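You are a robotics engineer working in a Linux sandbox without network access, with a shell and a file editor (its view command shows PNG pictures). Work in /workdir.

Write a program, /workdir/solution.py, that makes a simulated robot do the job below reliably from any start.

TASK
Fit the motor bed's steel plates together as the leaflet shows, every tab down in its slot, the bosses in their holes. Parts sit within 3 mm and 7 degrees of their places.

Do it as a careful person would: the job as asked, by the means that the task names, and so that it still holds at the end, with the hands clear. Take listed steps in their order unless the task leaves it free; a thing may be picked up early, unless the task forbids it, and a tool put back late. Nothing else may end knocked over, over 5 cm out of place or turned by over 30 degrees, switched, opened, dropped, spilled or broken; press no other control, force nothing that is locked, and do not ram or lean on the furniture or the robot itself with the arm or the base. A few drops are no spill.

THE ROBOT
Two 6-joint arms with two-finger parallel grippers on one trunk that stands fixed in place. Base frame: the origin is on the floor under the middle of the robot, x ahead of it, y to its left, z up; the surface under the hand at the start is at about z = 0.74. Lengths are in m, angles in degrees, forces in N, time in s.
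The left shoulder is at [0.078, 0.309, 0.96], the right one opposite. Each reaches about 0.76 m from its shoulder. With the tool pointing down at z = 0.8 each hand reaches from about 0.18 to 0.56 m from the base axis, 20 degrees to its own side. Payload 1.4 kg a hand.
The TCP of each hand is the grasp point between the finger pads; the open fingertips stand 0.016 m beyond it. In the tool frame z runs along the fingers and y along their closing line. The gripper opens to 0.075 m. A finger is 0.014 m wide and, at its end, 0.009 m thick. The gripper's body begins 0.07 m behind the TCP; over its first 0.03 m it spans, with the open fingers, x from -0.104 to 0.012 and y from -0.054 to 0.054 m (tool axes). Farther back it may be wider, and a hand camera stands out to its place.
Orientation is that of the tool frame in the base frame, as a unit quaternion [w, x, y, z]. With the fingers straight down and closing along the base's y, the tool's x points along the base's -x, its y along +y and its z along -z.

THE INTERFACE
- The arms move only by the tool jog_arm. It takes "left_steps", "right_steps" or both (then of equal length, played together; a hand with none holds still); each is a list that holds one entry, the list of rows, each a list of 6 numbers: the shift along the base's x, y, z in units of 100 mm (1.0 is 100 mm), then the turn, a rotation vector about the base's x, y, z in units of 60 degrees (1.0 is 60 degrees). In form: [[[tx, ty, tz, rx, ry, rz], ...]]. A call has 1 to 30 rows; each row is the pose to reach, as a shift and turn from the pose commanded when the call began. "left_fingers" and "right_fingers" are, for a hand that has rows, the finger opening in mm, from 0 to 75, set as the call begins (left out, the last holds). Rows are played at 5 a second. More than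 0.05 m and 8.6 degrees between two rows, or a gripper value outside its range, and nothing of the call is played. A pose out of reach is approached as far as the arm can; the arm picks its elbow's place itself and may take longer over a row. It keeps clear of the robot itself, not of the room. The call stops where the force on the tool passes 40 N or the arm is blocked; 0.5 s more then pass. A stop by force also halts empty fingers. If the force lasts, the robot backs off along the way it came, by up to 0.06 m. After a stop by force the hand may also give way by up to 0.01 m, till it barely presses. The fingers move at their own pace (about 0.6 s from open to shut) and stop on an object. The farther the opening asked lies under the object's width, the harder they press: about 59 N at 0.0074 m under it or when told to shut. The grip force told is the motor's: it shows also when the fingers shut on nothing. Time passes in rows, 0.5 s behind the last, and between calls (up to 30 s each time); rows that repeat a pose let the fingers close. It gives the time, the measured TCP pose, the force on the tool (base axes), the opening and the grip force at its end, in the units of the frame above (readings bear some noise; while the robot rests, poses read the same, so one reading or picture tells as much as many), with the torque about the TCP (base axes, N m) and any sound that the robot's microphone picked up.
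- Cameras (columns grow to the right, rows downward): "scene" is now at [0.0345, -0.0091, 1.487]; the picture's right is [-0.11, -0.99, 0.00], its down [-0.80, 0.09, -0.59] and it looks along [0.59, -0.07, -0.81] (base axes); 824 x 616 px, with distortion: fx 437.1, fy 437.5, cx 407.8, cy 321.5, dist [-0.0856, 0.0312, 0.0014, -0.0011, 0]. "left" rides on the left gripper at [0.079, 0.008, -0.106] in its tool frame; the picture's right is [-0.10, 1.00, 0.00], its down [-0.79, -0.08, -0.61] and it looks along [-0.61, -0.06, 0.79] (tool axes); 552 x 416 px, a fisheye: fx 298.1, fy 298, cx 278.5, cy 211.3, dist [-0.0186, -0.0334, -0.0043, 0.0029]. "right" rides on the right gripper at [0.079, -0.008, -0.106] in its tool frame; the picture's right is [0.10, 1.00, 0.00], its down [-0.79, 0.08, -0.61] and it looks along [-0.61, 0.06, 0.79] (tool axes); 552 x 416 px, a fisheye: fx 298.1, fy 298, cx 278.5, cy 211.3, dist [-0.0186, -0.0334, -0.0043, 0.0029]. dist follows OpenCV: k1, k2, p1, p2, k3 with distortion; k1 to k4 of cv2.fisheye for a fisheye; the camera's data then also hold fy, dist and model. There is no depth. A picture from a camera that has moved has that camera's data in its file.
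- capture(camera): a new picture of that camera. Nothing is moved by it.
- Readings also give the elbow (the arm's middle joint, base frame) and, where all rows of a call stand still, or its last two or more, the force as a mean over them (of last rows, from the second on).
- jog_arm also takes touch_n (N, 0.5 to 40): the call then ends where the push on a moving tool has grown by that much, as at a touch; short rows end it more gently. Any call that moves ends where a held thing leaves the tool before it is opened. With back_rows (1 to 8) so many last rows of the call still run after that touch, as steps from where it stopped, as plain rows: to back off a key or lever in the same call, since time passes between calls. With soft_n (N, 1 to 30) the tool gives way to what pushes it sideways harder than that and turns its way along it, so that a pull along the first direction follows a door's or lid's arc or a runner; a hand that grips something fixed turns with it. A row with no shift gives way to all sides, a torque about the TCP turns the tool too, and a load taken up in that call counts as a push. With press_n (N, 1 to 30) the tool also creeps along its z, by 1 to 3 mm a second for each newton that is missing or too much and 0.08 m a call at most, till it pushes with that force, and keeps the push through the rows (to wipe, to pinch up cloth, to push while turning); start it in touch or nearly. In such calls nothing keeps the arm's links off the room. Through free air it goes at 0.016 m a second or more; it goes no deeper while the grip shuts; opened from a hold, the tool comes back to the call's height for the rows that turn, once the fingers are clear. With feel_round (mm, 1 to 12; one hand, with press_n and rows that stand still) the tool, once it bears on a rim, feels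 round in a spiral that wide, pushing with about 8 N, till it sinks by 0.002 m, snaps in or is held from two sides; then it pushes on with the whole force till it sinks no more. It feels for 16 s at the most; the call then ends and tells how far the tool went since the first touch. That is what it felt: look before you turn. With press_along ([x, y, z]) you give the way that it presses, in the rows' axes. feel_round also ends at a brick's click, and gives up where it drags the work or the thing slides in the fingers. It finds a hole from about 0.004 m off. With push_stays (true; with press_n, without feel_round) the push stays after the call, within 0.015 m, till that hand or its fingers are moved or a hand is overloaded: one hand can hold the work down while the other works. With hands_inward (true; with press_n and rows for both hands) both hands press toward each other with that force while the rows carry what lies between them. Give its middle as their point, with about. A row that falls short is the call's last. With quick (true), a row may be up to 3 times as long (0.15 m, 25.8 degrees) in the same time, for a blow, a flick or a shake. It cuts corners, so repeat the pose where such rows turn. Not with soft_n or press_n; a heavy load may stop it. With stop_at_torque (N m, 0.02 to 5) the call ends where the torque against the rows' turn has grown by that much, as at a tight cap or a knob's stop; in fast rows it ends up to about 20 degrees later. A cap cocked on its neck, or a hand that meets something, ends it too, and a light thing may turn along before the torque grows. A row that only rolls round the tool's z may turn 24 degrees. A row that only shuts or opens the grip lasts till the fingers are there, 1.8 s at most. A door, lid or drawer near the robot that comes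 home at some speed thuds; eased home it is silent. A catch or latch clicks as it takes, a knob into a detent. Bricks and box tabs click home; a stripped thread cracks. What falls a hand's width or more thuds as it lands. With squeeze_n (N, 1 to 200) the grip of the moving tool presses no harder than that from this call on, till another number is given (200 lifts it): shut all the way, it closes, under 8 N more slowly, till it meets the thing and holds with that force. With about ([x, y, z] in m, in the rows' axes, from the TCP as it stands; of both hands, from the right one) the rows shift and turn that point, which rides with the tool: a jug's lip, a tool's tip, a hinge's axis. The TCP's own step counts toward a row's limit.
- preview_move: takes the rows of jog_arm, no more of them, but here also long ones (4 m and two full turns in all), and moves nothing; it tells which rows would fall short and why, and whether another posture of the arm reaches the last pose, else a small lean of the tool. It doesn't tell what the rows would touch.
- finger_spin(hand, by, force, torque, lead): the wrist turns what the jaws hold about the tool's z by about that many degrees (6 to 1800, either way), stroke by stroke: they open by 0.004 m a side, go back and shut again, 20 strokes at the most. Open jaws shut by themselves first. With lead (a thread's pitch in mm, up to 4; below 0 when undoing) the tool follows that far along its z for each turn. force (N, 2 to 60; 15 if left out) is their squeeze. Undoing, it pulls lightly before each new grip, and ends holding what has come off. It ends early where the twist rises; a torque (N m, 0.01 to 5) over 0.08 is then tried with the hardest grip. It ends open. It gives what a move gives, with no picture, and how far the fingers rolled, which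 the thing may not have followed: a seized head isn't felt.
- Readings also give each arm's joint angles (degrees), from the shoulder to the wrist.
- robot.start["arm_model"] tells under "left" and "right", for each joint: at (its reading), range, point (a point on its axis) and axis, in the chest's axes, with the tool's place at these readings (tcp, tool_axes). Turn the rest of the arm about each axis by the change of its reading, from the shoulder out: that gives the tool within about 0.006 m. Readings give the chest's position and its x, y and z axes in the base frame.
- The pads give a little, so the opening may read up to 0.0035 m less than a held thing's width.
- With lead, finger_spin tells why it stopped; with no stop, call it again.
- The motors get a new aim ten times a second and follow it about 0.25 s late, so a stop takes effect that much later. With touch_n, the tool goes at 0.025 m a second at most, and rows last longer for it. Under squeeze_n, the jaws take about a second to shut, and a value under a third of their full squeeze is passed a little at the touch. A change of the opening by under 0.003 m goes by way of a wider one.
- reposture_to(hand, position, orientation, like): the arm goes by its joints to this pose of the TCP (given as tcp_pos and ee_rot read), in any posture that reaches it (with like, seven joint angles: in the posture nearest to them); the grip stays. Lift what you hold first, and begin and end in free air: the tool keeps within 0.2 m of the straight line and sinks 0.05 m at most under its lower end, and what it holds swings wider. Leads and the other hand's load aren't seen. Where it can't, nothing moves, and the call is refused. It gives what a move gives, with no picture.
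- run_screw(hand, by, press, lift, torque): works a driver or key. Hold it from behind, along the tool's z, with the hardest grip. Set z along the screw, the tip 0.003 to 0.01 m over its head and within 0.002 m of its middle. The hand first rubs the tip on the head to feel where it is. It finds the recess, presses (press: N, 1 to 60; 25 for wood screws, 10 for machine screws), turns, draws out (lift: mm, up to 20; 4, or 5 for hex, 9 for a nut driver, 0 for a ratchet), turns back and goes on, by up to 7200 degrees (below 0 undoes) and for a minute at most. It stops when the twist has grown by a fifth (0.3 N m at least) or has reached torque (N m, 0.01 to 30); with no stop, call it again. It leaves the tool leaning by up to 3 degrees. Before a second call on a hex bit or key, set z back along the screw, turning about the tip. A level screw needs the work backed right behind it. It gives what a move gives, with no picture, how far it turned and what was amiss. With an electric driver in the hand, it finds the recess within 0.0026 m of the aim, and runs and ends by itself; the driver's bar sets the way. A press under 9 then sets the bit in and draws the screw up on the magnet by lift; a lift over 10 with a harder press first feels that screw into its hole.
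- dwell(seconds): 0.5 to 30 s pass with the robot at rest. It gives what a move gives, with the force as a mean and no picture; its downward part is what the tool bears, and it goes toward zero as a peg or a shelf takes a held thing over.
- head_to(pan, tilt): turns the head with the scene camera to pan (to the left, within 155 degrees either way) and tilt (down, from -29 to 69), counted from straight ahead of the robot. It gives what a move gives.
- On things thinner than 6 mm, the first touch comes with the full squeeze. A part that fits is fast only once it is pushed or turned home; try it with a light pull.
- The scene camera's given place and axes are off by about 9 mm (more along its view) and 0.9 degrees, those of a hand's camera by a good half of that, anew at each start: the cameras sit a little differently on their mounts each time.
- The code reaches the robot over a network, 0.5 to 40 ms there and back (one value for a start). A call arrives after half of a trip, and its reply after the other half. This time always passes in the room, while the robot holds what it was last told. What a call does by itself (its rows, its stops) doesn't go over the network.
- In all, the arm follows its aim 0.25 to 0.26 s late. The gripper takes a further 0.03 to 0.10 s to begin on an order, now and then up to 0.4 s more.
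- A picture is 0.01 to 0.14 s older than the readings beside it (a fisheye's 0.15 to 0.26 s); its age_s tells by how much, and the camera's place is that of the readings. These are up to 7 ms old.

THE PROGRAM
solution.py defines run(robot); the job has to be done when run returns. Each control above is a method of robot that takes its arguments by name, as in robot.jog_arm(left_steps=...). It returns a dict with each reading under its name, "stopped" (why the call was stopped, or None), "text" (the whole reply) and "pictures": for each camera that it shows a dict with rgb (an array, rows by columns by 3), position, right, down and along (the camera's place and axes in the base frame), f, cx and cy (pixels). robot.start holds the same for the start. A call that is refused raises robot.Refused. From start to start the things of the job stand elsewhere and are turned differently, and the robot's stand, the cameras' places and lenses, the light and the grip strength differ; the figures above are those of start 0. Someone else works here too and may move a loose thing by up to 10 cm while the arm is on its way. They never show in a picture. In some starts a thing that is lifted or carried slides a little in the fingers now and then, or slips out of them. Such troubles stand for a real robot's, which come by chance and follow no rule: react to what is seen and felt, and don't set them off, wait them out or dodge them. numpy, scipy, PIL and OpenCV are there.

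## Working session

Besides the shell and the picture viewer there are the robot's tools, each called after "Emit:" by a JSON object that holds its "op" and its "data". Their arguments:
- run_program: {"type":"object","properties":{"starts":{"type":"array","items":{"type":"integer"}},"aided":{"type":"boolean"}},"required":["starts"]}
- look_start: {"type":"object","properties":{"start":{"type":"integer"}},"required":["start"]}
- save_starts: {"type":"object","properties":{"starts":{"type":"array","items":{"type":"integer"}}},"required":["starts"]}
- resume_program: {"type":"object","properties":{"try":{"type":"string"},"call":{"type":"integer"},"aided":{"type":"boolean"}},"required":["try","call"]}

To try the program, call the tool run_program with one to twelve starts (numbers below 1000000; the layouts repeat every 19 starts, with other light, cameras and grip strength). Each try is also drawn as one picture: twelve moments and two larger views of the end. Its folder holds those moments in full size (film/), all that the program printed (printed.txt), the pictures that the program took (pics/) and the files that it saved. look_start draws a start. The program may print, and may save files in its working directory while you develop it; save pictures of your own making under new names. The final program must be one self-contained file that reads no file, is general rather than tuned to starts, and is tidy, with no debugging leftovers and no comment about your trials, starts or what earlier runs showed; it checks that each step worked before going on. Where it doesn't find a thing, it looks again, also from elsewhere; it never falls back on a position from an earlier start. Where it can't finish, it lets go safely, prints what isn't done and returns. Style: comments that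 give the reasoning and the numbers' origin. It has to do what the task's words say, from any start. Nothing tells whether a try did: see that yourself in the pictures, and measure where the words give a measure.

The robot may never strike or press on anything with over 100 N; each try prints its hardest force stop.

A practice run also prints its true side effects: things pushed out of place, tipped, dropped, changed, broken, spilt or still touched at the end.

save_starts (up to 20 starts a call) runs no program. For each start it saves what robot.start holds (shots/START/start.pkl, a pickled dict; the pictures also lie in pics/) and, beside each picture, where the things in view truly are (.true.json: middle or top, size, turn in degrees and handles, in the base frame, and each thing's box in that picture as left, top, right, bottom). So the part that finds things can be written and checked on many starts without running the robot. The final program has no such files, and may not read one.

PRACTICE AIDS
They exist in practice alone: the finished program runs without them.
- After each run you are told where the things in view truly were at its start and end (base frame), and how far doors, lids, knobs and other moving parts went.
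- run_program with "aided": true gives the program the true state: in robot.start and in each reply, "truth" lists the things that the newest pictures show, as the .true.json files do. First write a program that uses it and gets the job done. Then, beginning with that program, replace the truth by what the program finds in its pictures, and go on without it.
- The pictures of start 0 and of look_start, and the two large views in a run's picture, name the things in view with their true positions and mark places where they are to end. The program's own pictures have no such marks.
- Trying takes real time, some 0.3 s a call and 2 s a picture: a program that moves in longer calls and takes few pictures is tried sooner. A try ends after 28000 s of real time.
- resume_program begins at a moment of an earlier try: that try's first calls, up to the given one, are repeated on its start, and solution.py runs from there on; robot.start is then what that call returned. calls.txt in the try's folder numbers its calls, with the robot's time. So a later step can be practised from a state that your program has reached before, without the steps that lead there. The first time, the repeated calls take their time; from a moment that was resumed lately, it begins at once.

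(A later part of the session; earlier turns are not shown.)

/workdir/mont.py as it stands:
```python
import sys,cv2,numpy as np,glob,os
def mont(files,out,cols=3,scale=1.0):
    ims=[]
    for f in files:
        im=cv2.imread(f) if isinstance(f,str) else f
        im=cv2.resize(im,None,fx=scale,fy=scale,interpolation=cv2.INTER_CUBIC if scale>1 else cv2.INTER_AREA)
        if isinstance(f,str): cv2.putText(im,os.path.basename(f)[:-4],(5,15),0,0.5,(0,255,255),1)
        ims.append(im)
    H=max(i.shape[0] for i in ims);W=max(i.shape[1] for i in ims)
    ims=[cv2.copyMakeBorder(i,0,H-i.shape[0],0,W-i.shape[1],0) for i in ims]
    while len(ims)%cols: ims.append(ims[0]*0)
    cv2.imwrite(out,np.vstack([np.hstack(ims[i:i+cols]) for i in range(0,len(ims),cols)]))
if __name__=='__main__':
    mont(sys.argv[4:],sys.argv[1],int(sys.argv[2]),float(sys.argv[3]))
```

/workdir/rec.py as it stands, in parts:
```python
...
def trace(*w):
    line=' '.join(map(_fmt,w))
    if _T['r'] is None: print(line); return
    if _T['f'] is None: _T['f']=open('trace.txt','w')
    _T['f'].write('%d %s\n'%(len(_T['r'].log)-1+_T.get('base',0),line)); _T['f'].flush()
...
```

```bash
cd /workdir && ls runs/024_start40/pics | sed -n '20,45p' | tr '\n' ' '; python3 mont.py v/a.png 2 1.0 runs/024_start40/s0092_check.jpg runs/024_start40/s0108_found.jpg; for s in 43 45; do grep -n -A8 NUDGE runs/024_start$s/trace.txt | cut -c1-160 | head -60; done
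```

```text
023_left.png 025_left.json 025_left.png 028_left.json 028_left.png 030_left.json 030_left.png 037_right.json 037_right.png 040_right.json 040_right.png 042_right.json 042_right.png 045_right.json 045_right.png 047_right.json 047_right.png 050_right.json 050_right.png 052_right.json 052_right.png 055_right.json 055_right.png 061_right.json 061_right.png 076_right.json 57:89 NUDGE round boss right 45 [0.738 -0.079 0.764] [-0.025 -0.043 0.000]
58-93 near round boss [-0.44 0.24 -3.14 -2.07 -2.11 -0.02] 0.52 150
59-95   over [3.94 0.32 11.16 0.17 -0.59 -0.19]
60-96   drawn [-25.00 -43.30 0.00] miss [-10.31 2.85 -24.58] [0.80 0.80 1.10]
61-99 near round boss [20.41 19.37 0.61 -0.36 0.27 -0.00] 0.28 101
62-99 TROUBLE the round boss is not where it was
63-99 LOSE round boss [0.699 -0.125 0.749]
64-99 checkpoint 98 t 264.10 wall 449 cpu 80 MB 312
65-100 near round boss [-9.24 0.22 -0.35 0.18 0.16 0.00] 0.40 122
44:90 NUDGE round boss right -90 [0.824 -0.238 0.764] [-0.100 0.000 0.000]
45-94 near round boss [1.08 -0.32 -0.37 0.65 0.04 0.00] 0.74 123
46-96   over [-0.45 0.03 0.38 -0.21 0.26 0.24]
47-97   drawn [-100.00 0.00 0.00] miss [-6.57 1.04 -17.51] [-0.20 -0.20 2.40]
48-100 near round boss [-11.69 -3.33 -0.29 0.07 0.33 -0.00] 0.36 124
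49-100 TROUBLE the round boss is not where it was
50-100 LOSE round boss [0.713 -0.237 0.751]
51-100 checkpoint 99 t 269.90 wall 509 cpu 76 MB 312
52-101 near round boss [7.75 2.52 0.40 0.00 0.04 0.00] 0.04 100
--
532:682 NUDGE round boss right -45 [0.701 -0.241 0.763] [0.025 0.043 0.000]
533-685 near round boss [-9.19 -1.62 0.42 -0.03 -0.12 -2.98] 0.41 104
534-685 TROUBLE the round boss is not where it was
535-685 LOSE round boss [0.701 -0.238 0.752]
536-685 checkpoint 684 t 2290.00 wall 3266 cpu 692 MB 319
537-686 near round boss [-5.40 1.61 -0.31 0.02 0.03 0.00] 0.07 86
538-693 review sole plate [-0.01 -0.02 0.00 0.00 0.00 0.01] 0.86 413
539-693 review short plate stand [-0.08 -0.02 0.00 0.00 0.00 0.01] 0.67 608
540-693 review long plate stand [0.77 0.19 0.00 0.00 0.00 0.15] 0.73 415
```

View /workdir/v/a.png

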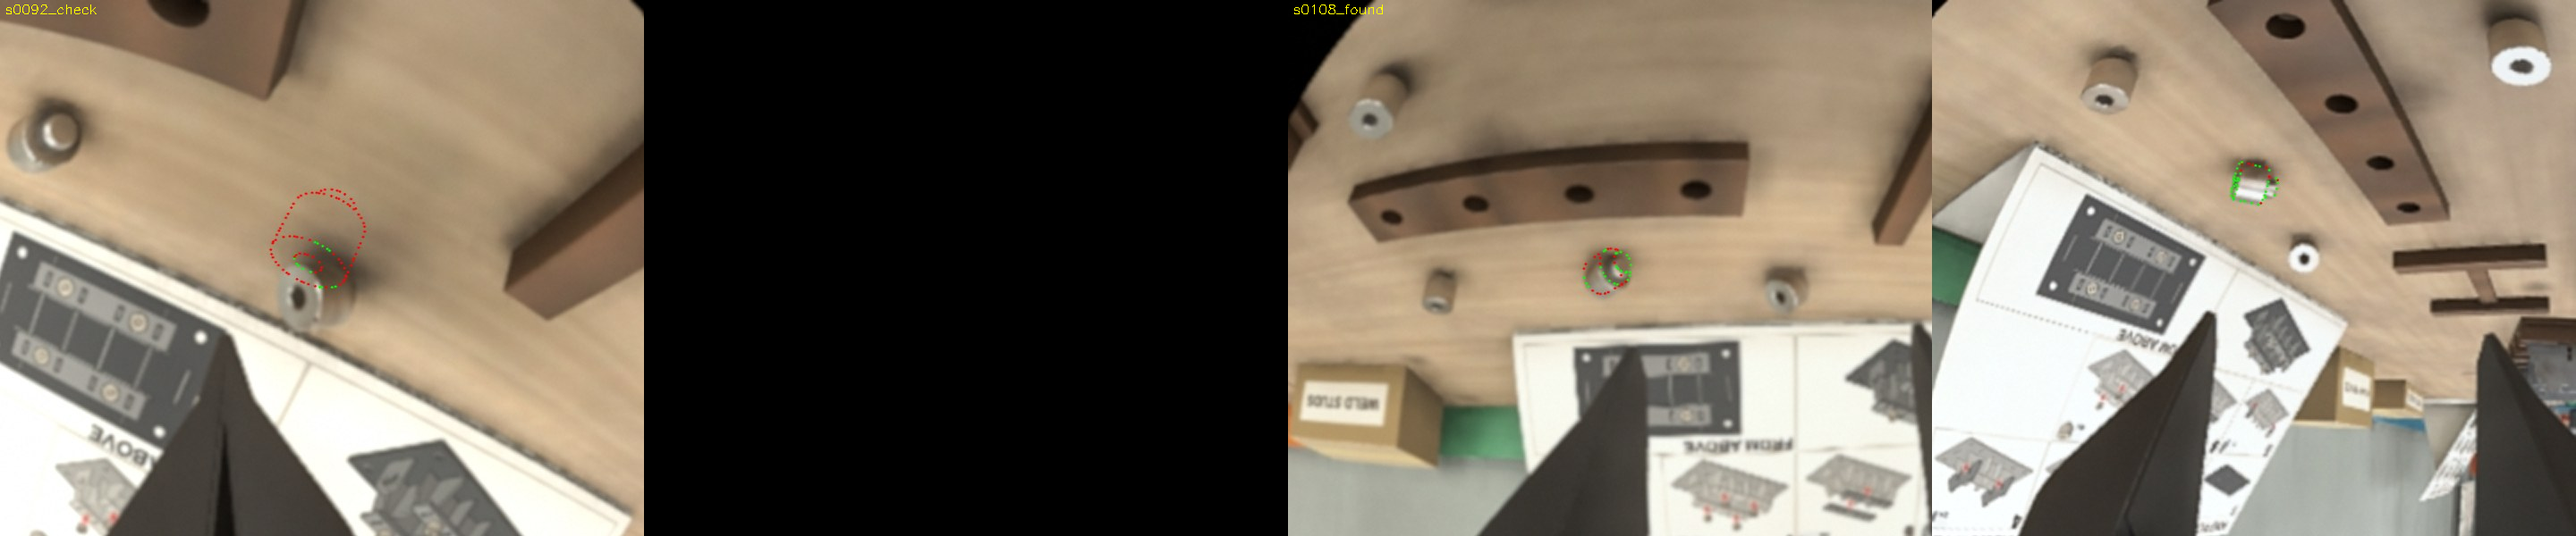

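```bash
cd /workdir && cat src/e_arm.py src/f_bench.py
```

```text
# --------------------------------------------------------------------------------------
# Driving an arm. All moves are planned in joint angles and sent as rows of poses.
# --------------------------------------------------------------------------------------

class Trouble(Exception):
    """A step went wrong in a way that a fresh look and another try may mend."""


class Lost(Trouble):
    """A thing is not where it was believed to be. Its pose is the best guess of where to look for it."""

    def __init__(self, thing, how="is not where it was"):
        super().__init__(f"the {thing.shape.name} {how}")
        self.thing = thing


class Link:
    """The robot, with its newest readings."""

    def __init__(self, robot):
        self.robot, self.reading = robot, robot.start

    def call(self, control, **arguments):
        try:
            self.reading = getattr(self.robot, control)(**arguments)
        except self.robot.Refused as refusal:
            raise Trouble(f"{control} was refused: {refusal}") from None
        return self.reading

    def picture(self, camera):
        return self.robot.capture(camera=camera)["pictures"][camera]


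class Arm:
    STIFFNESS = np.array([80.0, 80.0, 80.0, 12.0, 10.0, 10.0])         # N m per rad, from the sag under a known load
    FRICTION = np.array([0.25, 0.75, 0.55, 0.4, 0.38, 0.4]) * DEG      # by this much a joint trails its command

    def __init__(self, link, hand):
        self.link, self.hand = link, hand
        self.calibration = Calibration(hand)
        self.friction = self.FRICTION.copy()
        self.trim = np.zeros(6)       # what the command needs on top of friction and load, learnt as it goes
        self.side = np.zeros(6)       # the way each joint last moved
        self.drift = np.zeros(6)      # what the newest picture showed beyond the calibration
        self.held, self.grip = None, None     # the part in the hand, and its pose in the tool's frame
        self.newest_view = None
        self.aim = self.goal = self.angles
        self.aim_known = False

    @property
    def angles(self):
        """The joints as read, in this program's counting. They are told to 0.1 degrees only, the TCP's place more finely."""
        reading, mirror = self.link.reading, 1 if self.hand == "left" else -1
        q = np.array(reading[self.hand + "_joint angles"])[[0, 1, 3, 4, 5, 6]] - [0, 0, 90, 90, 90, 0]
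        axes = forward(self.hand, q * [-mirror, 1, 1, 1, mirror, mirror] * DEG)[0][:3, :3]
        return backward(self.hand, pose(reading[self.hand + "_tcp_pos"],
                                        orthonormal(axes + 2 * from_quaternion(reading[self.hand + "_ee_rot"]))))

    @property
    def opening(self):
        return self.link.reading[self.hand + "_gripper_width"]

    @property
    def load(self):
        return self.held.shape.mass if self.held else 0.0

    def tool_at(self, angles):
        return moved(self.calibration.tool(angles, self.side, self.load)[0], self.drift)

    @property
    def tool(self):
        return self.tool_at(self.angles)

    def rough_angles(self, tool):
        """Good to half a degree, and quick."""
        return backward(self.hand, self.calibration.unshift @ tool) - self.calibration.values[6:12]

    def angles_for(self, tool):
        """The readings at which the tool truly is at this pose."""
        angles = self.rough_angles(tool)
        for _ in range(3):
            angles = backward(self.hand, moved(forward(self.hand, angles)[0], difference(tool, self.tool_at(angles))))
        return angles

    def things(self, angles=None, opening=None):
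        """The hand and the arm as shapes."""
        tool, places = self.calibration.tool(self.angles if angles is None else angles, self.side, self.load)
        return hand_things(moved(tool, self.drift), self.opening if opening is None else opening) + limb_things(places)

    def _play(self, aims, **options):
        """Send commanded angles, one row each."""
        while len(aims):
            origin = forward(self.hand, self.aim)[0]
            rows = np.array([difference(forward(self.hand, aim)[0], origin) for aim in aims[:30]])
            rows = rows[:max(1, np.sum(np.cumsum(np.linalg.norm(rows[:, 3:], axis=1) > 100 * DEG) == 0))]
            steps = {self.hand + "_steps": [(rows / np.repeat([0.1, 60 * DEG], 3)).tolist()]}
            reply = self.link.call("jog_arm", **steps, **options)
            self.aim, aims = aims[len(rows) - 1], aims[len(rows):]
            if reply["stopped"] or "short by" in reply["text"]:
                self.aim = self.goal = self.angles
                self.aim_known = False
                self.check_hold()
                raise Trouble(f"the {self.hand} arm: {reply['stopped'] or 'the pose is out of reach'}")
            self.check_hold()

    def check_hold(self):
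        if self.held and (self.opening < 2 * MM or "left the tool" in (self.link.reading.get("stopped") or "")):
            thing, self.held = self.held, None
            thing.pose = self.tool @ self.grip
            self.goal = self.angles
            raise Lost(thing, "slipped out of the fingers")

    def renew_aim(self):
        """After a stop the commanded pose is known only roughly; a move to where the arm is sets it anew."""
        here = forward(self.hand, self.angles)[0]
        try:
            self.link.call("reposture_to", hand=self.hand, position=here[:3, 3].tolist(),
                           orientation=to_quaternion(here[:3, :3]), like=list(self.link.reading[self.hand + "_joint angles"]))
        except Trouble:
            return
        self.aim, self.goal, self.aim_known = backward(self.hand, here), self.angles, True

    def follow(self, path, push=None, bear=1.0, fingers=None, shake=None):
        """Go through these readings, one row each.

        The joints are soft, so the command leads each by its friction, and by the bend that the load (`bear` of it)
        and the wanted `push` (force and the point where it acts, one pair a row) will cause. With `shake` (one number
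        a row, in units of the friction) the command goes to and fro instead, so that the joints cannot stick.
        """
        aims, last = [], self.aim
        for row, angles in enumerate(path):
            self.side = np.clip(self.side + (angles - self.goal) / (0.06 * DEG), -1, 1) * (shake is None)
            lead = self.side * self.friction if shake is None else (-1) ** row * shake[row] * self.FRICTION * [1, 1, -1, 1, 1, 1]
            self.goal = angles
            tool, _, slopes = forward(self.hand, angles)
            forces = [] if push is None else [(push[row][0], apply(tool, push[row][1]))]
            if self.held:
                forces.append((EZ * 9.81 * self.load * bear, apply(tool @ self.grip, self.held.shape.middle)))
            wrench = sum((np.r_[force, cross(at - tool[:3, 3], force)] for force, at in forces), np.zeros(6))
            aim = angles + lead + self.trim + slopes.T @ wrench / self.STIFFNESS
            aim = np.clip(aim, LOWEST + np.array([1, 1, 4, 1, 1, 1]) * DEG, HIGHEST - DEG / 2)
            aims += self.between(last, aim, 45 * MM, 7.5)
            last = aim
        self._play(aims, **({} if fingers is None else {self.hand + "_fingers": float(fingers / MM)}))

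    def between(self, start, end, step, degrees, ease=False):
        """Angles from start to end, so close that the tool moves `step` and turns `degrees` at most."""
        poses = [forward(self.hand, start + (end - start) * t)[0] for t in np.linspace(0, 1, 5)]
        pace = 4 * max(np.linalg.norm(difference(a, b).reshape(2, 3), axis=1) @ np.diag([1 / step, 1 / (degrees * DEG)]) @ axis
                       for a, b in zip(poses, poses[1:]) for axis in np.eye(2))
        count = int(pace * (1.35 if ease else 1.05)) + (2 if ease else 1)
        t = np.arange(1, count + 1) / count
        if ease:                  # gentle at both ends, so that nothing held is shaken
            t = t - 0.55 * np.sin(2 * np.pi * t) / (2 * np.pi)
        return [start + (end - start) * share for share in t]

    def glide(self, end, step):
        """Straight to this pose of the tool, by `step` and 4 degrees a row at most."""
        start = self.tool_at(self.goal)
        change = difference(end, start)
        count = 1 + int(max(np.linalg.norm(change[:3]) / step, np.linalg.norm(change[3:]) / (4 * DEG)))
        self.follow([self.angles_for(moved(start, change * (i + 1) / count)) for i in range(count)])

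    def learn_lag(self, rate):
        """In free air, whatever the joints still miss goes into the next commands."""
        miss = np.clip(self.goal - self.angles, -1.5 * DEG, 1.5 * DEG)
        self.trim = self.trim + rate * miss
        self.friction = np.clip(self.friction + 0.12 * miss * self.side, 0.5 * self.FRICTION, 1.8 * self.FRICTION)

    def steady(self, tool, within, size=2.2):
        """Come to rest at this pose in free air. A shake that dies away leaves each joint within about 0.06 degrees."""
        goal = self.angles_for(tool)
        self.follow(self.between(self.goal, goal, 8 * MM, 2.5))
        for _ in range(4):
            self.side = np.zeros(6)
            goal = self.angles_for(tool)
            self.follow([goal] * 18, shake=np.r_[np.linspace(size, 0.8, 16), 0, 0])
            self.trim = self.trim + 0.7 * np.clip(goal - self.angles, -DEG, DEG)
            miss = difference(self.tool, tool)
            if np.linalg.norm(miss[:3]) + 0.05 * np.linalg.norm(miss[3:]) < within:
                break


# --------------------------------------------------------------------------------------
# The bench: what is known to be where, and looking and moving about on it.
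# --------------------------------------------------------------------------------------

TALLEST = TABLE + 0.085           # the plates in their stands, and the finished work, are a little lower than this


def note(*words):
    print(*words, flush=True)


def other(hand):
    return HANDS[hand == "left"]


def viewpoint(hand, target, yaw, pitch, distance, roll=0.0, aside=0.0):
    """The tool's pose from which the target shows 17 degrees above the picture's middle, clear of the fingers."""
    camera = pose(axes=tool_axes(yaw, pitch, roll)) @ MOUNT[hand]
    sight = camera[:3, :3] @ rotation(EY * aside * DEG) @ rotation(EX * 17 * DEG) @ EZ
    return pose(target - sight * distance, camera[:3, :3]) @ inverse(MOUNT[hand])


class Bench:
    """The sole plate, where the first scene picture puts it, is the measure of all places."""

    def __init__(self, robot):
        self.link = Link(robot)
        self.arms = {hand: Arm(self.link, hand) for hand in HANDS}
        self.sole = None
        self.fitted = []          # parts that are in their places
        self.loose = []           # parts that are not
        self.missing = []         # parts that have to be looked for
        self.fixtures = []        # the leaflet, the stands, the rest and the block
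        self.floor = TALLEST      # while it is not known what stands where, the arms stay above this
        self.wall = 0.72
        self.scene_error = np.eye(4)

    @property
    def things(self):
        return ([self.sole] if self.sole else []) + self.fitted + self.loose + self.fixtures

    @property
    def region(self):
        """Two corners of the part of the bench that the arms work on."""
        return np.array([(0.16, -0.66), (self.wall, 0.66)])

    @property
    def edge(self):
        """Nothing is brought nearer to the bench's front edge than the sole plate lies."""
        return self.sole.probes[:, 0].min()

    def holder(self, thing):
        return next((arm for arm in self.arms.values() if arm.held is thing), None)

    def obstacles(self, arm):
        """All that this arm and its load must keep clear of."""
        things = [thing for thing in self.things if thing is not arm.held]
        return Obstacles(things, self.wall, self.floor, self.arms[other(arm.hand)].things())

    # ---- moving ----

    def clearance(self, arm, angles, obstacles, opening=None):
        things = arm.things(angles, opening)
        del things[4]             # the upper arm is always near the deck that it stands on, and near nothing else
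        if arm.held:
            things.append(Thing(arm.held.shape, things[2].pose @ arm.grip))
        return min(obstacles.clearance(things), own_gap(arm.hand, angles))

    def route(self, arm, goal, opening=None, rooms=(20 * MM, 8 * MM)):
        """Postures to go through, by the joints, to reach the goal with as much room as can be had."""
        obstacles, start = self.obstacles(arm), arm.goal
        ends = [(arm.tool_at(end)[:3, 3], self.clearance(arm, end, obstacles, opening) - 2 * MM) for end in (start, goal)]

        def clear(angles, room):  # an end may be tight; the room has to grow with the distance from it
            at = arm.tool_at(angles)[:3, 3]
            need = min(room, *(gap + 0.12 * np.linalg.norm(at - end) for end, gap in ends))
            return self.clearance(arm, angles, obstacles, opening) >= need

        def lifted(angles, up, back):
            angles = arm.angles_for(shift(z=up) @ arm.tool_at(angles) @ shift(z=-back))
            return np.clip(angles, LOWEST + np.array([3, 3, 14, 3, 3, 3]) * DEG, HIGHEST - 3 * DEG)
        detours = [[]]
        for by in ((0.04, 0), (0.1, 0), (0.05, 0.08)):
            first, last = lifted(start, *by), lifted(goal, *by)
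            detours += [[first], [last], [first, last], [first, lifted((first + last) / 2, 0.05, 0), last]]
        detours.append([first, self.parking(arm), last])
        for room, vias in itertools.product(rooms, detours):
            stops = [start, *vias, goal]
            if all(clear(angles, room) for a, b in zip(stops, stops[1:]) for angles in arm.between(a, b, 20 * MM, 6)):
                return stops[1:]
        return None

    def travel(self, arm, goal, fingers=None):
        if not arm.aim_known:
            arm.renew_aim()
        stops = self.route(arm, goal, fingers)
        if stops is None:
            raise Trouble(f"no clear way for the {arm.hand} arm")
        step = 30 * MM if arm.held else 40 * MM
        path = [angles for a, b in zip([arm.goal] + stops, stops) for angles in arm.between(a, b, step, 6.5, ease=True)]
        arm.drift = np.zeros(6)
        # The last rows stand still, as a hand's picture is a quarter of a second old when it comes.
        arm.follow(path + [goal] * 2, fingers=fingers)
        arm.learn_lag(0.2)

    def parking(self, arm):
        side = 1 if arm.hand == "left" else -1
        return backward(arm.hand, pose((0.22, side * 0.55, 0.96), tool_axes(side * 30, -10)))

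    def park(self, arm):
        if np.abs(arm.goal - self.parking(arm)).max() > DEG:
            self.travel(arm, self.parking(arm))

    # ---- looking ----

    def register(self, view, spread):
        """Correct the camera's pose by the sole plate and what is fitted on it; the fit, if they show well enough."""
        anchors, frame = [self.sole] + self.fitted, pose(view.eye)
        edges = Edges(view, anchors, self.things)
        if len(edges) < 100:
            return None
        middle = edges.points.mean(0)
        doubt = np.linalg.norm(spread[:3]) + np.linalg.norm(spread[3:]) * np.linalg.norm(middle - view.eye)
        result = fit([view], anchors, frame, spread, self.things) if doubt < 6 * MM else None
        if result is None or result.support < 0.5:
            wide = np.clip(1.5 * doubt, 10 * MM, 56 * MM)
            turns = [0] + both_ways(3, 6) if doubt > 12 * MM else [0]
            depths = [0] + both_ways(0.012) if doubt > 12 * MM else [0]
            motions = [about(middle, turn(EZ, a)) @ pose(unit(middle - view.eye) * d) for a in turns for d in depths]
            starts = scan([edges], motions, grid(2 * MM, wide, wide) @ view.pose[:3, :2].T, 2.0)
            result = best_fit([view], anchors, frame, np.maximum(spread, spreads(2, 0.4)), self.things, starts,
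                              reach=(6, 4, 2.5, 1.5, 1, 1))
        if result.support < 0.4 or result.count < 80:
            return None
        view.pose = inverse(result.motion) @ view.pose
        return result

    def look(self, camera):
        """A new picture, with the camera's pose as well as it can be known."""
        picture = self.link.picture(camera)
        view = View(picture)
        view.picture = picture
        view.blockers = [thing for hand in HANDS if hand != camera for thing in self.arms[hand].things()]
        if camera == "scene":
            view.pose = view.told @ self.scene_error
            view.anchored = self.sole is not None and self.register(view, spreads(1, 0.15)) is not None
            return view
        arm = self.arms[camera]
        calibration = arm.calibration
        state = (arm.angles, arm.side, arm.load)
        view.pose, slopes = calibration.camera(*state)
        blank_own_hand(view, calibration.mount, arm.opening)
        arm.newest_view = view
        spread = 1.5 * np.sqrt(np.diag(slopes @ calibration.covariance @ slopes.T) + calibration.SCATTER ** 2)
        if arm.held:
            arm.held.pose = view.pose @ inverse(calibration.mount) @ arm.grip
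        result = self.register(view, spread)
        view.anchored = result is not None
        if view.anchored and np.all(np.diag(result.covariance) < spreads(1.0, 0.25) ** 2):
            calibration.learn(state, view.pose, result.covariance)
        tool = view.pose @ inverse(calibration.mount)
        arm.drift = difference(tool, calibration.tool(*state)[0])
        if arm.held:
            arm.held.pose = tool @ arm.grip
        return view

    def look_at(self, arm, target, yaw, pitch, roll=0.0):
        """A picture of the target from about this side, as near as is safe; none if the arm cannot get there."""
        obstacles = self.obstacles(arm)
        options = itertools.product((0.26, 0.3, 0.34, 0.38), (0, -10, -20, -30))
        for distance, more in sorted(options, key=lambda option: option[0] - 0.005 * option[1]):
            goal = arm.angles_for(viewpoint(arm.hand, target, yaw, pitch + more, distance, roll))
            if leeway(goal) > 4 and self.clearance(arm, goal, obstacles, WIDE) >= Obstacles.FAR and self.route(arm, goal, WIDE):
                try:
                    self.travel(arm, goal, fingers=WIDE)
                except Trouble as trouble:
                    note(trouble)
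                    break
                return [self.look(arm.hand)]
        return []

    def find_sole(self):
        for pan, tilt in ((0, 58), (12, 50), (-12, 64)):
            self.link.call("head_to", pan=pan, tilt=tilt)
            view = self.look("scene")
            level = shift(z=TABLE + 8 * MM)
            turns = [turn(EZ, a) @ level for a in range(-90, 90, 3)]
            fits = []
            edge_map = EdgeMap([view], ((0.16, -0.45), (0.8, 0.45)))
            for _, place in edge_map.find(*top_edges([Thing(SOLE, np.eye(4))], 200), turns):
                sole = Thing(SOLE, place)
                # The camera is off by about 9 mm and 0.9 degrees; seen from the plate, that is a tilt and a lift.
                result = fit([view], [sole], place, spreads((5, 5, 12), (0.9, 0.9, 3)), reach=(5, 4, 2.5, 1.5, 1, 1))
                fits.append((result.evidence, result.support, result.motion @ place))
            _, support, seen = max(fits, key=lambda entry: entry[0])
            if support > 0.4:
                spot = view.on_level(view.project(seen[:3, 3]), level[2, 3])
                self.sole = Thing(SOLE, pose(spot) @ turn(EZ, heading(seen[:3, 0])))
                view.pose = self.sole.pose @ inverse(seen) @ view.pose
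                self.scene_error = inverse(view.told) @ view.pose
                return view
        raise Trouble("the sole plate is not to be seen")

    def calibrate(self, arm):
        """Look at the sole plate from postures like those of the work. The pictures also serve the survey."""
        side = 1 if arm.hand == "right" else -1
        middle, views, first = self.sole.pose[:3, 3], [], self.link.robot.start["pictures"][arm.hand]
        arm.calibration.mount = find_mount(arm.hand, [first], arm.opening)
        # Shift of the aim from the plate's middle (ahead, outward), then yaw, pitch and roll in degrees.
        for number, (ahead, outward, yaw, pitch, roll) in enumerate((
                (0, 0, 35, -10, 0), (-0.03, 0, 100, -5, 10), (0.08, -0.05, 60, -40, -10), (0.18, 0, 25, -35, 0),
                (0.25, 0.05, 20, -5, 0), (0.2, 0.22, 10, -15, 0), (0, 0.06, -15, -5, -12), (0, 0.2, 0, -15, 10), (0, 0.26, 70, -25, 0))):
            views += self.look_at(arm, middle + [ahead, -side * outward, 0], side * yaw, pitch, side * roll)
            if number == 3:       # against several backgrounds the fingers show best
                arm.calibration.mount = find_mount(arm.hand, [first] + [view.picture for view in views], arm.opening)
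                arm.calibration.solve()
        self.park(arm)
        return views
```

```bash
cd /workdir && grep -n -B1 -A3 "^BOSS" src/b_shapes.py; sed -n '/^class Thing/,/^class Obst/p' src/b_shapes.py; cat dev.py | head -80
```

```text
163-    [rectangle(x, 0, 6.4, 17.2) for x in both_ways(25, 75)] + [circle(x, 0, 12.8) for x in both_ways(50)])])
164:BOSS = Shape("round boss", [Prism(circle(0, 0, 21.6, 32), -8, 8, [circle(0, 0, 8, 16)]),
165-                            Prism(circle(0, 0, 12), -14.5, -8)], 0.8 * MM)
166-LONG_STAND = stand("long plate stand", 224, 150, (-55, 0, 55))
167-SHORT_STAND = stand("short plate stand", 174, 196, both_ways(26, 78))
class Thing:
    """A shape at a place."""

    def __init__(self, shape, place):
        self.shape, self.pose = shape, place
        self.home = None          # of a part that is fitted: its pose by the leaflet
        self.tried = []           # the ways in which it has been taken up
        self.moves = 0            # how often it has been moved only to lie better
        self.balks = 0            # troubles with it since it was last taken up or put down
        self.likely = []          # where it would come to rest if it slipped from the fingers

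    @property
    def middle(self):
        return apply(self.pose, self.shape.middle)

    @property
    def probes(self):
        return apply(self.pose, self.shape.probes)

    def nearest(self, points, limit):
        """Distance to the nearest of the points, negative if one is inside, `limit` at most."""
        local = (points - self.pose[:3, 3]) @ self.pose[:3, :3]
        local = local[np.all((local > self.shape.box[0] - limit) & (local < self.shape.box[1] + limit), 1)]
        return min(limit, self.shape.distance(local).min()) if len(local) else limit

    def overlaps(self, others):
        """Whether it lies some millimetres deep in one of the others."""
        return any(a.nearest(apply(b.pose, b.shape.core), MM) < -0.5 * MM for other in others for a, b in ((self, other), (other, self))
                   if np.linalg.norm(a.middle - b.middle) < a.shape.radius + b.shape.radius)


BODY = Thing(DECK, np.eye(4))


class Obstacles:
import glob,json,pickle,os,time,sys
for f in sorted(glob.glob(os.environ.get('SRC','/workdir/src')+'/*.py')): exec(compile(open(f).read(),f,'exec'))
from mont import mont
exec(open("/workdir/rec.py").read())
np.set_printoptions(precision=2,suppress=True,linewidth=200)
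def loadview(path):
    d=json.load(open(path+'.json')); d['rgb']=cv2.imread(path+'.png')[...,::-1].copy(); return View(d)
def overlay(view,things,others=(),scale=2,crop=None,color=(0,255,0),gap=2.0,im=None):
    if im is None: im=cv2.resize(view.rgb[...,::-1],None,fx=scale,fy=scale,interpolation=cv2.INTER_CUBIC)
    if things:
      e=Edges(view,things,others,gap)
      if len(e):
        _,px,n=e.draw(np.eye(4)); w,c=e.look(px,n,2); m=(c*np.exp(-0.5*(w/0.8)**2)).max(1)
        for p,g in zip(px,m):
            cv2.circle(im,tuple(int(round(v*8)) for v in ((p+0.5)*scale-0.5)),5,color if g>0.3 else (0,0,255),-1,cv2.LINE_AA,3)
    if crop is not None: im=im[crop[1]*scale:crop[3]*scale,crop[0]*scale:crop[2]*scale]
    return im
def measure_old(pairs,face,sym=(1,1,1),reach=3,minn=3):
    acc={}
    for v,t,others in pairs:
        e=Edges(v,[t],others,1.0); P,px,n=e.draw(np.eye(4)); w,c=e.look(px,n,reach)
        sc=c*np.exp(-0.5*(w/reach)**2); k=sc.argmax(1); r=w[np.arange(len(k)),k]; ok=sc.max(1)>0.4
        S=t.shape
        for i in np.flatnonzero(ok):
            j=e.index[i]
            if abs(S.first[j]@face)<0.99: continue
            if S.first[j]@t.pose[:3,:3].T@(v.eye-P[i])<0: continue
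            o=t.pose[:3,:3]@S.second[j]; g=(v.project(P[i]+1e-5*o)-px[i])@n[i]/1e-5
            if abs(g)<700: continue
            mid=S.points[S.edge==S.edge[j]].mean(0)*1000; nn=S.second[j].copy()
            for a in range(3):
                if sym[a] and mid[a]<-1e-6: mid[a]*=-1; nn[a]*=-1
            mid=mid-np.array(face)*(mid@face)
            acc.setdefault((tuple(np.round(mid,1)+0),tuple(np.round(nn,1)+0)),[]).append(r[i]/g*1000)
    for k in sorted(acc):
        if len(acc[k])>=minn: print('  ',[float(x) for x in k[0]],[float(x) for x in k[1]],'%.2f'%np.median(acc[k]),len(acc[k]))
def lock(path,things,others=(),sp=(8,4)):
    v=loadview(path); best=None
    for a in (0,1):
        f=fit([v],things,v.pose,spreads(*sp),others,reach=(16,12,8,5,3,2,1.2,1.0,1.0)[a*2:])
        if best is None or f.evidence>best.evidence: best=f
    f=best; v.pose=inverse(f.motion)@v.pose; print(path[-9:],f.six[:3]*1000,f.six[3:]/DEG,round(f.support,2),f.count); return v

def lock2(path,things,others=(),wide=0.036):
    v=loadview(path); e=Edges(v,things,others)
    mid=e.points.mean(0); ax=unit(mid-v.eye)
    off=grid(0.002,wide,wide)@v.pose[:3,:2].T
    hits=scan(e,[about(mid,turn(EZ,a))@pose(ax*d) for a in(-6,-3,0,3,6) for d in(-0.01,0,0.01)],off,2.0)
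    fs=[fit([v],things,v.pose,spreads(15,5),others,reach=(6,4,2.5,1.5,1,1),start=to_six(inverse(v.pose)@m@v.pose)) for sc,m in hits]
    f=max(fs,key=lambda f:f.evidence); v.pose=inverse(f.motion)@v.pose; print(path[-9:],f.six[:3]*1000,f.six[3:]/DEG,round(f.support,2),f.count); return v
def refit_old(V,t,sp,others=(),reach=(6,4,2.5,1.5,1,1)):
    f=fit(V,[t],t.pose,spreads(*sp),others,reach=reach); t.pose=f.motion@t.pose; print(t.shape.name,t.pose[:3,3]*1000,heading(t.pose[:3,0]),round(f.support,2),f.count); return f

class Replay:
    class Refused(Exception): pass
    class End(BaseException): pass
    def __init__(s,d,stop=None):
        s.d=d; s.log=pickle.load(open(d+'/log.pkl','rb')); s.n=0; s.stop=stop
        s.files=dict(zip([i for i,l in enumerate(s.log) if l[0]=='capture'],sorted((f for f in glob.glob(d+'/pics/*.png') if '/000_' not in f),key=lambda f:int(os.path.basename(f).split('_')[0])))); s.start=s._fill(0)
    def _fill(s,n):
        r=dict(s.log[n][2]); r['pictures']={k:dict(p,rgb=cv2.imread(s.files[n] if n else '%s/pics/000_%s.png'%(s.d,k))[...,::-1].copy()) for k,p in r.get('pictures',{}).items()}; return r
    def __getattr__(s,name):
        def f(**kw):
            s.n+=1
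            if s.n>=len(s.log) or s.n==s.stop: raise s.End()
            if s.log[s.n][0]!=name: print('replay diverged at',s.n,name,s.log[s.n][0]); raise s.End()
            if 'refused' in s.log[s.n][2]: raise s.Refused()
            return s._fill(s.n)
        return f
def truth(s):
    T=[]
    for f in glob.glob(f'/workdir/shots/{s%19}/pics/*.true.json'):
        for t in json.load(open(f))["things"]:
            if not any(t['name']==u['name'] and np.allclose(t['centre'],u['centre'],atol=0.003) for u in T): T.append(t)
    return T
def survey_data(s):
    sole,V=pickle.load(open('/workdir/v/survey%d.pkl'%s,'rb')); views=[]
    for p,ps,us,an in V:
        v=View(p); v.pose=ps; v.usable=us; v.anchored=an; v.picture=p; views.append(v)
    return Thing(SOLE,sole),views
```

```bash
cd /workdir && cat > tr.sh <<'E'
#!/bin/bash
# brief trace: tr.sh run [from] [to]
grep -E "TAKE|PUT|NUDGE|DRAG|PASS|TROUBLE|LOSE|FOUND|FITTED|candidate|stuck|drawn|END|Error|^[0-9]+ \(" runs/$1/trace.txt | awk -v a=${2:-0} -v b=${3:-99999} '$1>=a && $1<=b' | cut -c1-170
E
chmod +x tr.sh; ./tr.sh 024_start48 0 130; echo ...; ./tr.sh 024_start48 560; echo; ./tr.sh 024_start41 0 130; ./tr.sh 024_start41 560
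```

```text
38 (top rail [0.381 -0.012 0.751] 0.74) (top rail [0.440 0.056 0.755] 0.71)
38 (round boss [0.333 0.122 0.759] 0.78) (round boss [0.452 -0.133 0.751] 0.71) (round boss [0.210 -0.081 0.750] 0.62) (round boss [0.571 -0.059 0.751] 0.51)
51 candidate round boss [0.571 -0.059 0.752] [0.00 -0.01 1.00] 0.57
51 FOUND round boss [0.571 -0.059 0.752] [0.00 -0.01 1.00]
51 TAKE round boss left -0.07 21.60 [0.00 0.00 -10.50 0.00 0.00 0.00]
58 PUT round boss [0.466 0.240 0.754] [0.00 0.00 1.00]
67 TAKE top rail right 3.19 34.00 [6.43 0.00 -13.76 0.00 -40.00 0.00]
74 PUT top rail [0.436 -0.450 0.743] [0.00 0.00 1.00]
82 TAKE top rail right 3.38 34.00 [0.00 0.00 -13.00 0.00 0.00 0.00]
88 TROUBLE the top rail slipped out of the fingers
88 LOSE top rail [0.381 -0.010 0.796]
90 FOUND top rail [0.375 -0.014 0.751] [0.01 -0.01 1.00]
90 TAKE top rail right 3.64 34.00 [1.74 0.00 -13.97 0.00 -10.00 0.00]
96 PUT top rail [0.376 -0.540 0.743] [0.00 0.00 1.00]
104 TAKE long rib right -0.06 5.00 [0.00 0.00 -45.00 0.00 0.00 0.00]
128 FITTED long rib [0.17 -0.06 0.17 -0.45 0.11 0.12] 0.65 488
130 TAKE long rib right -0.07 5.00 [0.00 0.00 -45.00 0.00 0.00 0.00]
...
561 candidate round boss [0.211 -0.080 0.751] [-1.00 -0.00 -0.01] 0.53
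614 candidate round boss [0.210 -0.084 0.748] [-1.00 0.00 0.06] 0.42
626 candidate round boss [0.304 0.010 0.816] [-0.99 0.00 -0.11] 0.45
626 TROUBLE a round boss is nowhere to be seen
639 candidate round boss [0.211 -0.081 0.751] [-1.00 0.00 0.02] 0.61
639 FOUND round boss [0.211 -0.081 0.751] [-1.00 0.00 0.02]
639 TROUBLE the round boss cannot be taken as it lies
639 LOSE round boss [0.211 -0.081 0.751]
651 candidate round boss [0.211 -0.080 0.751] [-1.00 -0.00 -0.01] 0.53
704 candidate round boss [0.210 -0.084 0.748] [-1.00 -0.00 0.07] 0.43
716 candidate round boss [0.207 -0.084 0.751] [-1.00 -0.00 -0.01] 0.39
716 TROUBLE a round boss is nowhere to be seen
728 candidate round boss [0.211 -0.080 0.751] [-1.00 -0.00 -0.00] 0.52
781 candidate round boss [0.208 -0.085 0.751] [-1.00 -0.00 0.02] 0.42
793 candidate round boss [0.209 -0.089 0.754] [0.04 0.05 1.00] 0.41
793 TROUBLE a round boss is nowhere to be seen

42 (top rail [0.325 0.113 0.751] 0.81) (top rail [0.535 0.184 0.754] 0.61)
42 (round boss [0.226 -0.078 0.751] 0.71) (round boss [0.576 -0.178 0.751] 0.69) (round boss [0.463 -0.116 0.750] 0.69) (round boss [0.471 -0.024 0.751] 0.64)
42 TAKE top rail right 3.65 34.00 [0.00 0.00 -13.00 0.00 0.00 0.00]
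49 PUT top rail [0.417 -0.480 0.743] [0.00 0.00 1.00]
57 DRAG right 45 [460.37 188.73 998.10 -61.63] [454.63 247.59 913.00 -407.96]
63   drawn [-4.81 59.07 -8.41] miss [-7.15 -4.64 -5.39] [-2.90 -4.60 8.40]
66 DRAG left -45 [588.49 172.33 -892.69 450.67] [599.97 200.05 -964.30 264.80]
73   drawn [9.33 28.52 -0.20] miss [1.01 8.64 -2.91] [-5.10 1.30 8.00]
79 TAKE round boss right 1.43 21.60 [-10.00 0.00 -0.00 0.00 90.00 0.00]
85 PUT round boss [0.447 -0.420 0.751] [1.00 0.00 0.00]
92 TAKE long rib right -0.06 5.00 [0.00 0.00 -45.00 0.00 0.00 0.00]
129 FITTED long rib [0.07 0.03 0.23 -0.00 -0.01 0.14] 0.72 446
583 FITTED round boss [-0.04 -0.40 0.80 -2.03 -0.39 -0.01] 0.74 153
585 TAKE round boss right 5.93 21.60 [-5.45 0.00 -16.23 0.00 33.00 0.00]
616 FITTED round boss [0.27 -0.75 -0.44 -2.76 -0.79 0.01] 0.80 155
616 TROUBLE no clear way for the left arm
616 TROUBLE no clear way for the left arm
616 TROUBLE no clear way for the left arm
616 TROUBLE no clear way for the left arm
616 END 0 open
```

```bash
cd /workdir && ./tr.sh 024_start39 0 150; grep -B3 -A3 "TROUBLE the right" runs/024_start39/trace.txt | cut -c1-170; echo; ./tr.sh 024_start45 0 330; echo;  ./tr.sh 024_start43 0 200
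```

```text
46 (top rail [0.474 -0.175 0.751] 0.77) (top rail [0.656 0.160 0.758] 0.74)
46 (round boss [0.435 -0.073 0.759] 0.78) (round boss [0.390 -0.469 0.751] 0.76) (round boss [0.527 0.040 0.751] 0.68) (round boss [0.668 -0.128 0.752] 0.61)
46 TAKE round boss left 0.06 21.60 [2.59 0.00 -11.77 0.00 -15.00 0.00]
53 PUT round boss [0.446 0.420 0.754] [0.00 0.00 1.00]
61 TAKE top rail left 6.18 34.00 [41.43 0.00 -13.76 0.00 -40.00 0.00]
68 PUT top rail [0.416 0.480 0.743] [0.00 0.00 1.00]
76 DRAG left -45 [668.04 234.32 -160.45 -987.04] [567.69 333.43 408.20 -912.89]
81 TROUBLE the left arm: stopped in row 25 (left hand): the force on the tool passed its limit at 40 N (the readings are from after the stop); the commanded pose is now t
83 DRAG left -45 [670.97 233.56 -159.23 -987.24] [564.88 331.53 434.44 -900.70]
85 TROUBLE the top rail is not where it was
85 LOSE top rail [0.659 0.160 0.758]
100 candidate top rail [0.583 0.257 0.743] [-0.00 -0.00 1.00] 0.69
100 FOUND top rail [0.583 0.257 0.743] [-0.00 -0.00 1.00]
100 TAKE long rib right -0.03 5.00 [1.74 0.00 -45.97 0.00 -10.00 0.00]
130 FITTED long rib [-0.25 -0.16 -0.46 -0.52 -0.15 -0.10] 0.64 544
132 TAKE long rib right -0.04 5.00 [1.74 0.00 -45.97 0.00 -10.00 0.00]

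43 (top rail [0.755 0.077 0.744] 0.74) (top rail [0.573 -0.044 0.751] 0.73)
43 (round boss [0.560 0.065 0.759] 0.76) (round boss [0.374 -0.086 0.751] 0.72) (round boss [0.819 -0.238 0.752] 0.65) (round boss [0.533 0.183 0.750] 0.63)
43 TAKE round boss left 0.69 21.60 [6.43 0.00 -11.26 0.00 -40.00 0.00]
49 PUT round boss [0.456 -0.180 0.754] [0.00 0.00 1.00]
58 TAKE top rail right 3.76 34.00 [15.00 0.00 -14.36 0.00 -30.00 0.00]
65 PUT top rail [0.516 -0.480 0.743] [0.00 0.00 1.00]
72 DRAG left -45 [754.74 152.44 3.21 -999.99] [739.26 290.23 125.50 -992.09]
79   drawn [-14.78 136.60 1.16] miss [1.14 4.78 -6.96] [3.10 0.10 5.30]
82 DRAG left -45 [741.99 296.63 155.69 -987.81] [608.13 302.37 769.50 -638.64]
87   drawn [-133.11 5.50 1.51] miss [13.65 -2.94 -4.32] [5.40 -1.50 4.20]
90 NUDGE round boss right -90 [0.824 -0.238 0.764] [-0.100 0.000 0.000]
97   drawn [-100.00 0.00 0.00] miss [-6.57 1.04 -17.51] [-0.20 -0.20 2.40]
100 TROUBLE the round boss is not where it was
100 LOSE round boss [0.713 -0.237 0.751]
109 candidate round boss [0.702 -0.245 0.753] [-1.00 -0.00 -0.03] 0.46
159 candidate round boss [0.706 -0.240 0.749] [-1.00 -0.00 -0.03] 0.47
165 candidate round boss [0.705 -0.242 0.750] [-1.00 0.02 -0.07] 0.48
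165 TROUBLE a round boss is nowhere to be seen
171 candidate round boss [0.702 -0.237 0.752] [-1.00 -0.00 -0.02] 0.51
221 candidate round boss [0.703 -0.241 0.749] [0.01 -0.03 -1.00] 0.39
227 candidate round boss [0.707 -0.241 0.749] [-1.00 -0.00 -0.01] 0.53
227 TROUBLE a round boss is nowhere to be seen
233 candidate round boss [0.701 -0.238 0.752] [-1.00 -0.00 -0.01] 0.51
283 candidate round boss [0.705 -0.239 0.749] [-1.00 -0.01 -0.06] 0.47
289 candidate round boss [0.707 -0.241 0.749] [-1.00 -0.00 -0.01] 0.53
289 TROUBLE a round boss is nowhere to be seen
295 candidate round boss [0.701 -0.237 0.752] [-1.00 -0.00 -0.02] 0.51

42 (top rail [0.464 0.120 0.751] 0.78) (top rail [0.721 0.144 0.755] 0.77)
42 (round boss [0.674 -0.292 0.750] 0.72) (round boss [0.625 -0.154 0.752] 0.69) (round boss [0.611 0.002 0.751] 0.67) (round boss [0.735 -0.085 0.752] 0.63)
42 TAKE top rail right 4.76 34.00 [6.43 0.00 -13.76 0.00 -40.00 0.00]
49 PUT top rail [0.517 -0.420 0.743] [0.00 0.00 1.00]
57 TROUBLE the top rail is not where it was
57 LOSE top rail [0.514 -0.418 0.743]
65 FOUND top rail [0.526 -0.419 0.741] [-0.01 0.03 1.00]
65 DRAG left -45 [704.29 217.10 216.33 -976.32] [669.85 360.25 246.31 -969.19]
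70   drawn [-35.08 142.81 -20.37] miss [5.66 7.96 -2.71] [3.30 1.30 7.00]
73 DRAG left -45 [681.35 368.23 254.12 -967.17] [589.89 484.05 503.97 -863.72]
78   drawn [-91.49 115.54 -0.31] miss [3.64 9.25 -2.04] [-0.60 0.10 8.50]
81 DRAG left -45 [598.73 493.13 460.65 -887.58] [541.01 481.65 736.91 -675.99]
86   drawn [-57.00 -10.53 -0.94] miss [-1.85 2.95 -1.70] [2.30 1.00 7.30]
89 NUDGE round boss right 45 [0.738 -0.079 0.764] [-0.025 -0.043 0.000]
96   drawn [-25.00 -43.30 0.00] miss [-10.31 2.85 -24.58] [0.80 0.80 1.10]
99 TROUBLE the round boss is not where it was
99 LOSE round boss [0.699 -0.125 0.749]
115 candidate round boss [0.732 -0.090 0.750] [-1.00 0.00 0.08] 0.47
164 candidate round boss [0.732 -0.079 0.752] [-1.00 0.00 -0.03] 0.42
177 candidate round boss [0.731 -0.091 0.752] [-1.00 -0.00 0.06] 0.42
177 TROUBLE a round boss is nowhere to be seen
190 candidate round boss [0.731 -0.091 0.753] [-1.00 0.00 0.03] 0.49
```

```bash
cd /workdir && awk '$1>=76 && $1<=86' runs/024_start39/trace.txt | cut -c1-170; sed -n '78,84p' runs/024_start39/calls.txt | cut -c1-200; awk '$1>=583' runs/024_start41/trace.txt | grep -v misfit| cut -c1-170; sed -n '80,200p' dev.py
```

```text
76 near top rail [0.57 0.36 0.86 -0.40 -0.67 -0.29] 0.84 307
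76 checkpoint 75 t 202.90 wall 374 cpu 56 MB 321
76 DRAG left -45 [668.04 234.32 -160.45 -987.04] [567.69 333.43 408.20 -912.89]
78 near top rail [-0.28 -3.10 -0.16 -0.18 -0.12 0.07] 0.77 332
80   over [-1.68 0.15 4.75 -0.17 0.54 0.09]
81 TROUBLE the left arm: stopped in row 25 (left hand): the force on the tool passed its limit at 40 N (the readings are from after the stop); the commanded pose is now t
81 checkpoint 81 t 219.20 wall 394 cpu 59 MB 321
83 DRAG left -45 [670.97 233.56 -159.23 -987.24] [564.88 331.53 434.44 -900.70]
85 near top rail [-12.16 4.84 -0.18 0.88 -0.14 -1.97] 0.07 265
85 TROUBLE the top rail is not where it was
85 LOSE top rail [0.659 0.160 0.758]
85 checkpoint 84 t 226.20 wall 408 cpu 61 MB 321
86 near top rail [-12.18 5.04 -0.16 0.59 -0.17 -1.73] 0.07 270
78 209.9 s capture
79 212.2 s jog_arm
80 213.5 s jog_arm
81 219.2 s jog_arm
82 219.9 s reposture_to
83 222.3 s jog_arm
84 226.2 s jog_arm
583 FITTED round boss [-0.04 -0.40 0.80 -2.03 -0.39 -0.01] 0.74 153
583 checkpoint 581 t 1653.40 wall 2783 cpu 352 MB 316
585 TAKE round boss right 5.93 21.60 [-5.45 0.00 -16.23 0.00 33.00 0.00]
587 near round boss [-0.14 0.38 -0.26 -0.11 -0.01 -0.00] 0.86 79
589 miss [0.60 -0.04 -0.93 -0.21 -0.00 0.14]
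590 width 20.40
592 watch 38.68
596 held (1 1) [0.60 0.18 -1.62 0.00 2.10 0.01] 0.70 133 drift [0.07 0.38 0.23 -0.09 0.09 -0.05]
596   high [2.08 2.99 42.17 0.47 2.29 -0.33] goal [-0.760 -0.170 -0.076]
603 held (1 1) [0.42 -0.03 -0.56 -0.00 0.09 -0.01] 0.73 127 drift [0.10 0.16 -0.10 -0.01 0.05 0.04]
603   hover [-0.51 0.18 0.96 0.16 0.08 -0.01] 1.14
609   press [0.00 0.00 -3.50] -> [0.96 -1.09 6.63 8.65 1.92 -0.04]
610   press [0.78 -3.41 -3.50] -> [0.74 -5.52 2.00 8.67 1.65 0.58]
611   press [-0.00 -0.00 -4.00] -> [-0.02 -1.12 0.41 0.21 0.21 0.04]
613 let go, spring [0.49 0.21 0.82 0.36 -0.10 -0.06]
616 FITTED round boss [0.27 -0.75 -0.44 -2.76 -0.79 0.01] 0.80 155
616 TROUBLE no clear way for the left arm
616 TROUBLE no clear way for the left arm
616 TROUBLE no clear way for the left arm
616 TROUBLE no clear way for the left arm
616 END 0 open
    return Thing(SOLE,sole),views
def truth_in(s,sole):
    T=truth(s); c=[t for t in T if t['name']=='sole plate'][0]['centre']
    X=sole.pose@turn(EZ,0 if sole.pose[0,0]>0 else 180)@inverse(pose((c[0],c[1],0.748)))
    for t in T: t['p']=apply(X,np.array(t['centre']))
    return T
SH={s.name:s for s in (SOLE,LONG_RIB,MIDDLE_RIB,END_RIB,EYE,RAIL,BOSS,LONG_STAND,SHORT_STAND,REST,BLOCK,LEAFLET)}
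def known_data(s): return [Thing(SH[n],p) for n,p in pickle.load(open('/workdir/v/known%d.pkl'%s,'rb'))]
def crop_at(v,things,others,scale=3,half=(110,80),at=None):
    c=v.project(np.mean([t.middle for t in things],0) if at is None else at).round().astype(int)
    c=np.clip(c,half,v.size-np.array(half))
    return overlay(v,things,others,scale=scale,crop=(c[0]-half[0],c[1]-half[1],c[0]+half[0],c[1]+half[1]))
def fake_bench(s):
    class R: start=pickle.load(open('/workdir/shots/%d/start.pkl'%s,'rb'))
    K=[Thing(SH[n],p) for n,p in pickle.load(open('/workdir/v/all%d.pkl'%s,'rb'))]
    rr=Replay('/workdir/runs/01%d_start%d'%(s>9,s)); b=Bench(rr)
    for arm in b.arms.values(): b.park(arm)
    b.find_sole()
    for h in HANDS: b.calibrate(b.arms[h])
    b.sole=K[0]; b.loose=[t for t in K if t.shape in PLATES+(RAIL,BOSS)]; b.fixtures=[t for t in K[1:] if t not in b.loose]; b.floor=TABLE; b.wall=[t for t in K if t.shape is LEAFLET][0].pose[0,3]+0.04
    return b
_fb=fake_bench
def fake_bench(s):
    f='/workdir/v/cal%d.pkl'%s
    if not os.path.exists(f):
        b=_fb(s); pickle.dump([(a.calibration.values,a.calibration.mount,a.goal) for a in b.arms.values()],open(f,'wb')); return b
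    class R: start=pickle.load(open('/workdir/shots/%d/start.pkl'%s,'rb'))
    b=Bench(R); K=[Thing(SH[n],p) for n,p in pickle.load(open('/workdir/v/all%d.pkl'%s,'rb'))]
    for a,(v,m,g) in zip(b.arms.values(),pickle.load(open(f,'rb'))): a.calibration.values=v; a.calibration.mount=m; a.goal=g; a.calibration.unshift=inverse(about(SHOULDER[a.hand],from_six(v[:6])))
    b.sole=K[0]; b.loose=[t for t in K if t.shape in PLATES+(RAIL,BOSS)]; b.fixtures=[t for t in K[1:] if t not in b.loose]; b.floor=TABLE; b.wall=[t for t in K if t.shape is LEAFLET][0].pose[0,3]+0.04
    return b
def replay_from(run,n,stop=None,cp=None):
    """bench restored at checkpoint n of a run, with a robot that replays from there"""
    rr=Replay('/workdir/runs/'+run,stop); base=int(open('/workdir/runs/%s/base.txt'%run).read().split()[1]) if os.path.exists('/workdir/runs/%s/base.txt'%run) else 0
    at=[int(l.split()[0]) for l in open('/workdir/runs/%s/trace.txt'%run) if ' checkpoint %d '%n in l]
    rr.n=(at[-1] if at else n)-base; k=rr.n
    while rr.log[k][0]=='capture': k-=1
    rr.start=dict(rr.log[k][2])
    return restore(cp or '/workdir/runs/%s/cp%d.pkl'%(run,n),rr)
```

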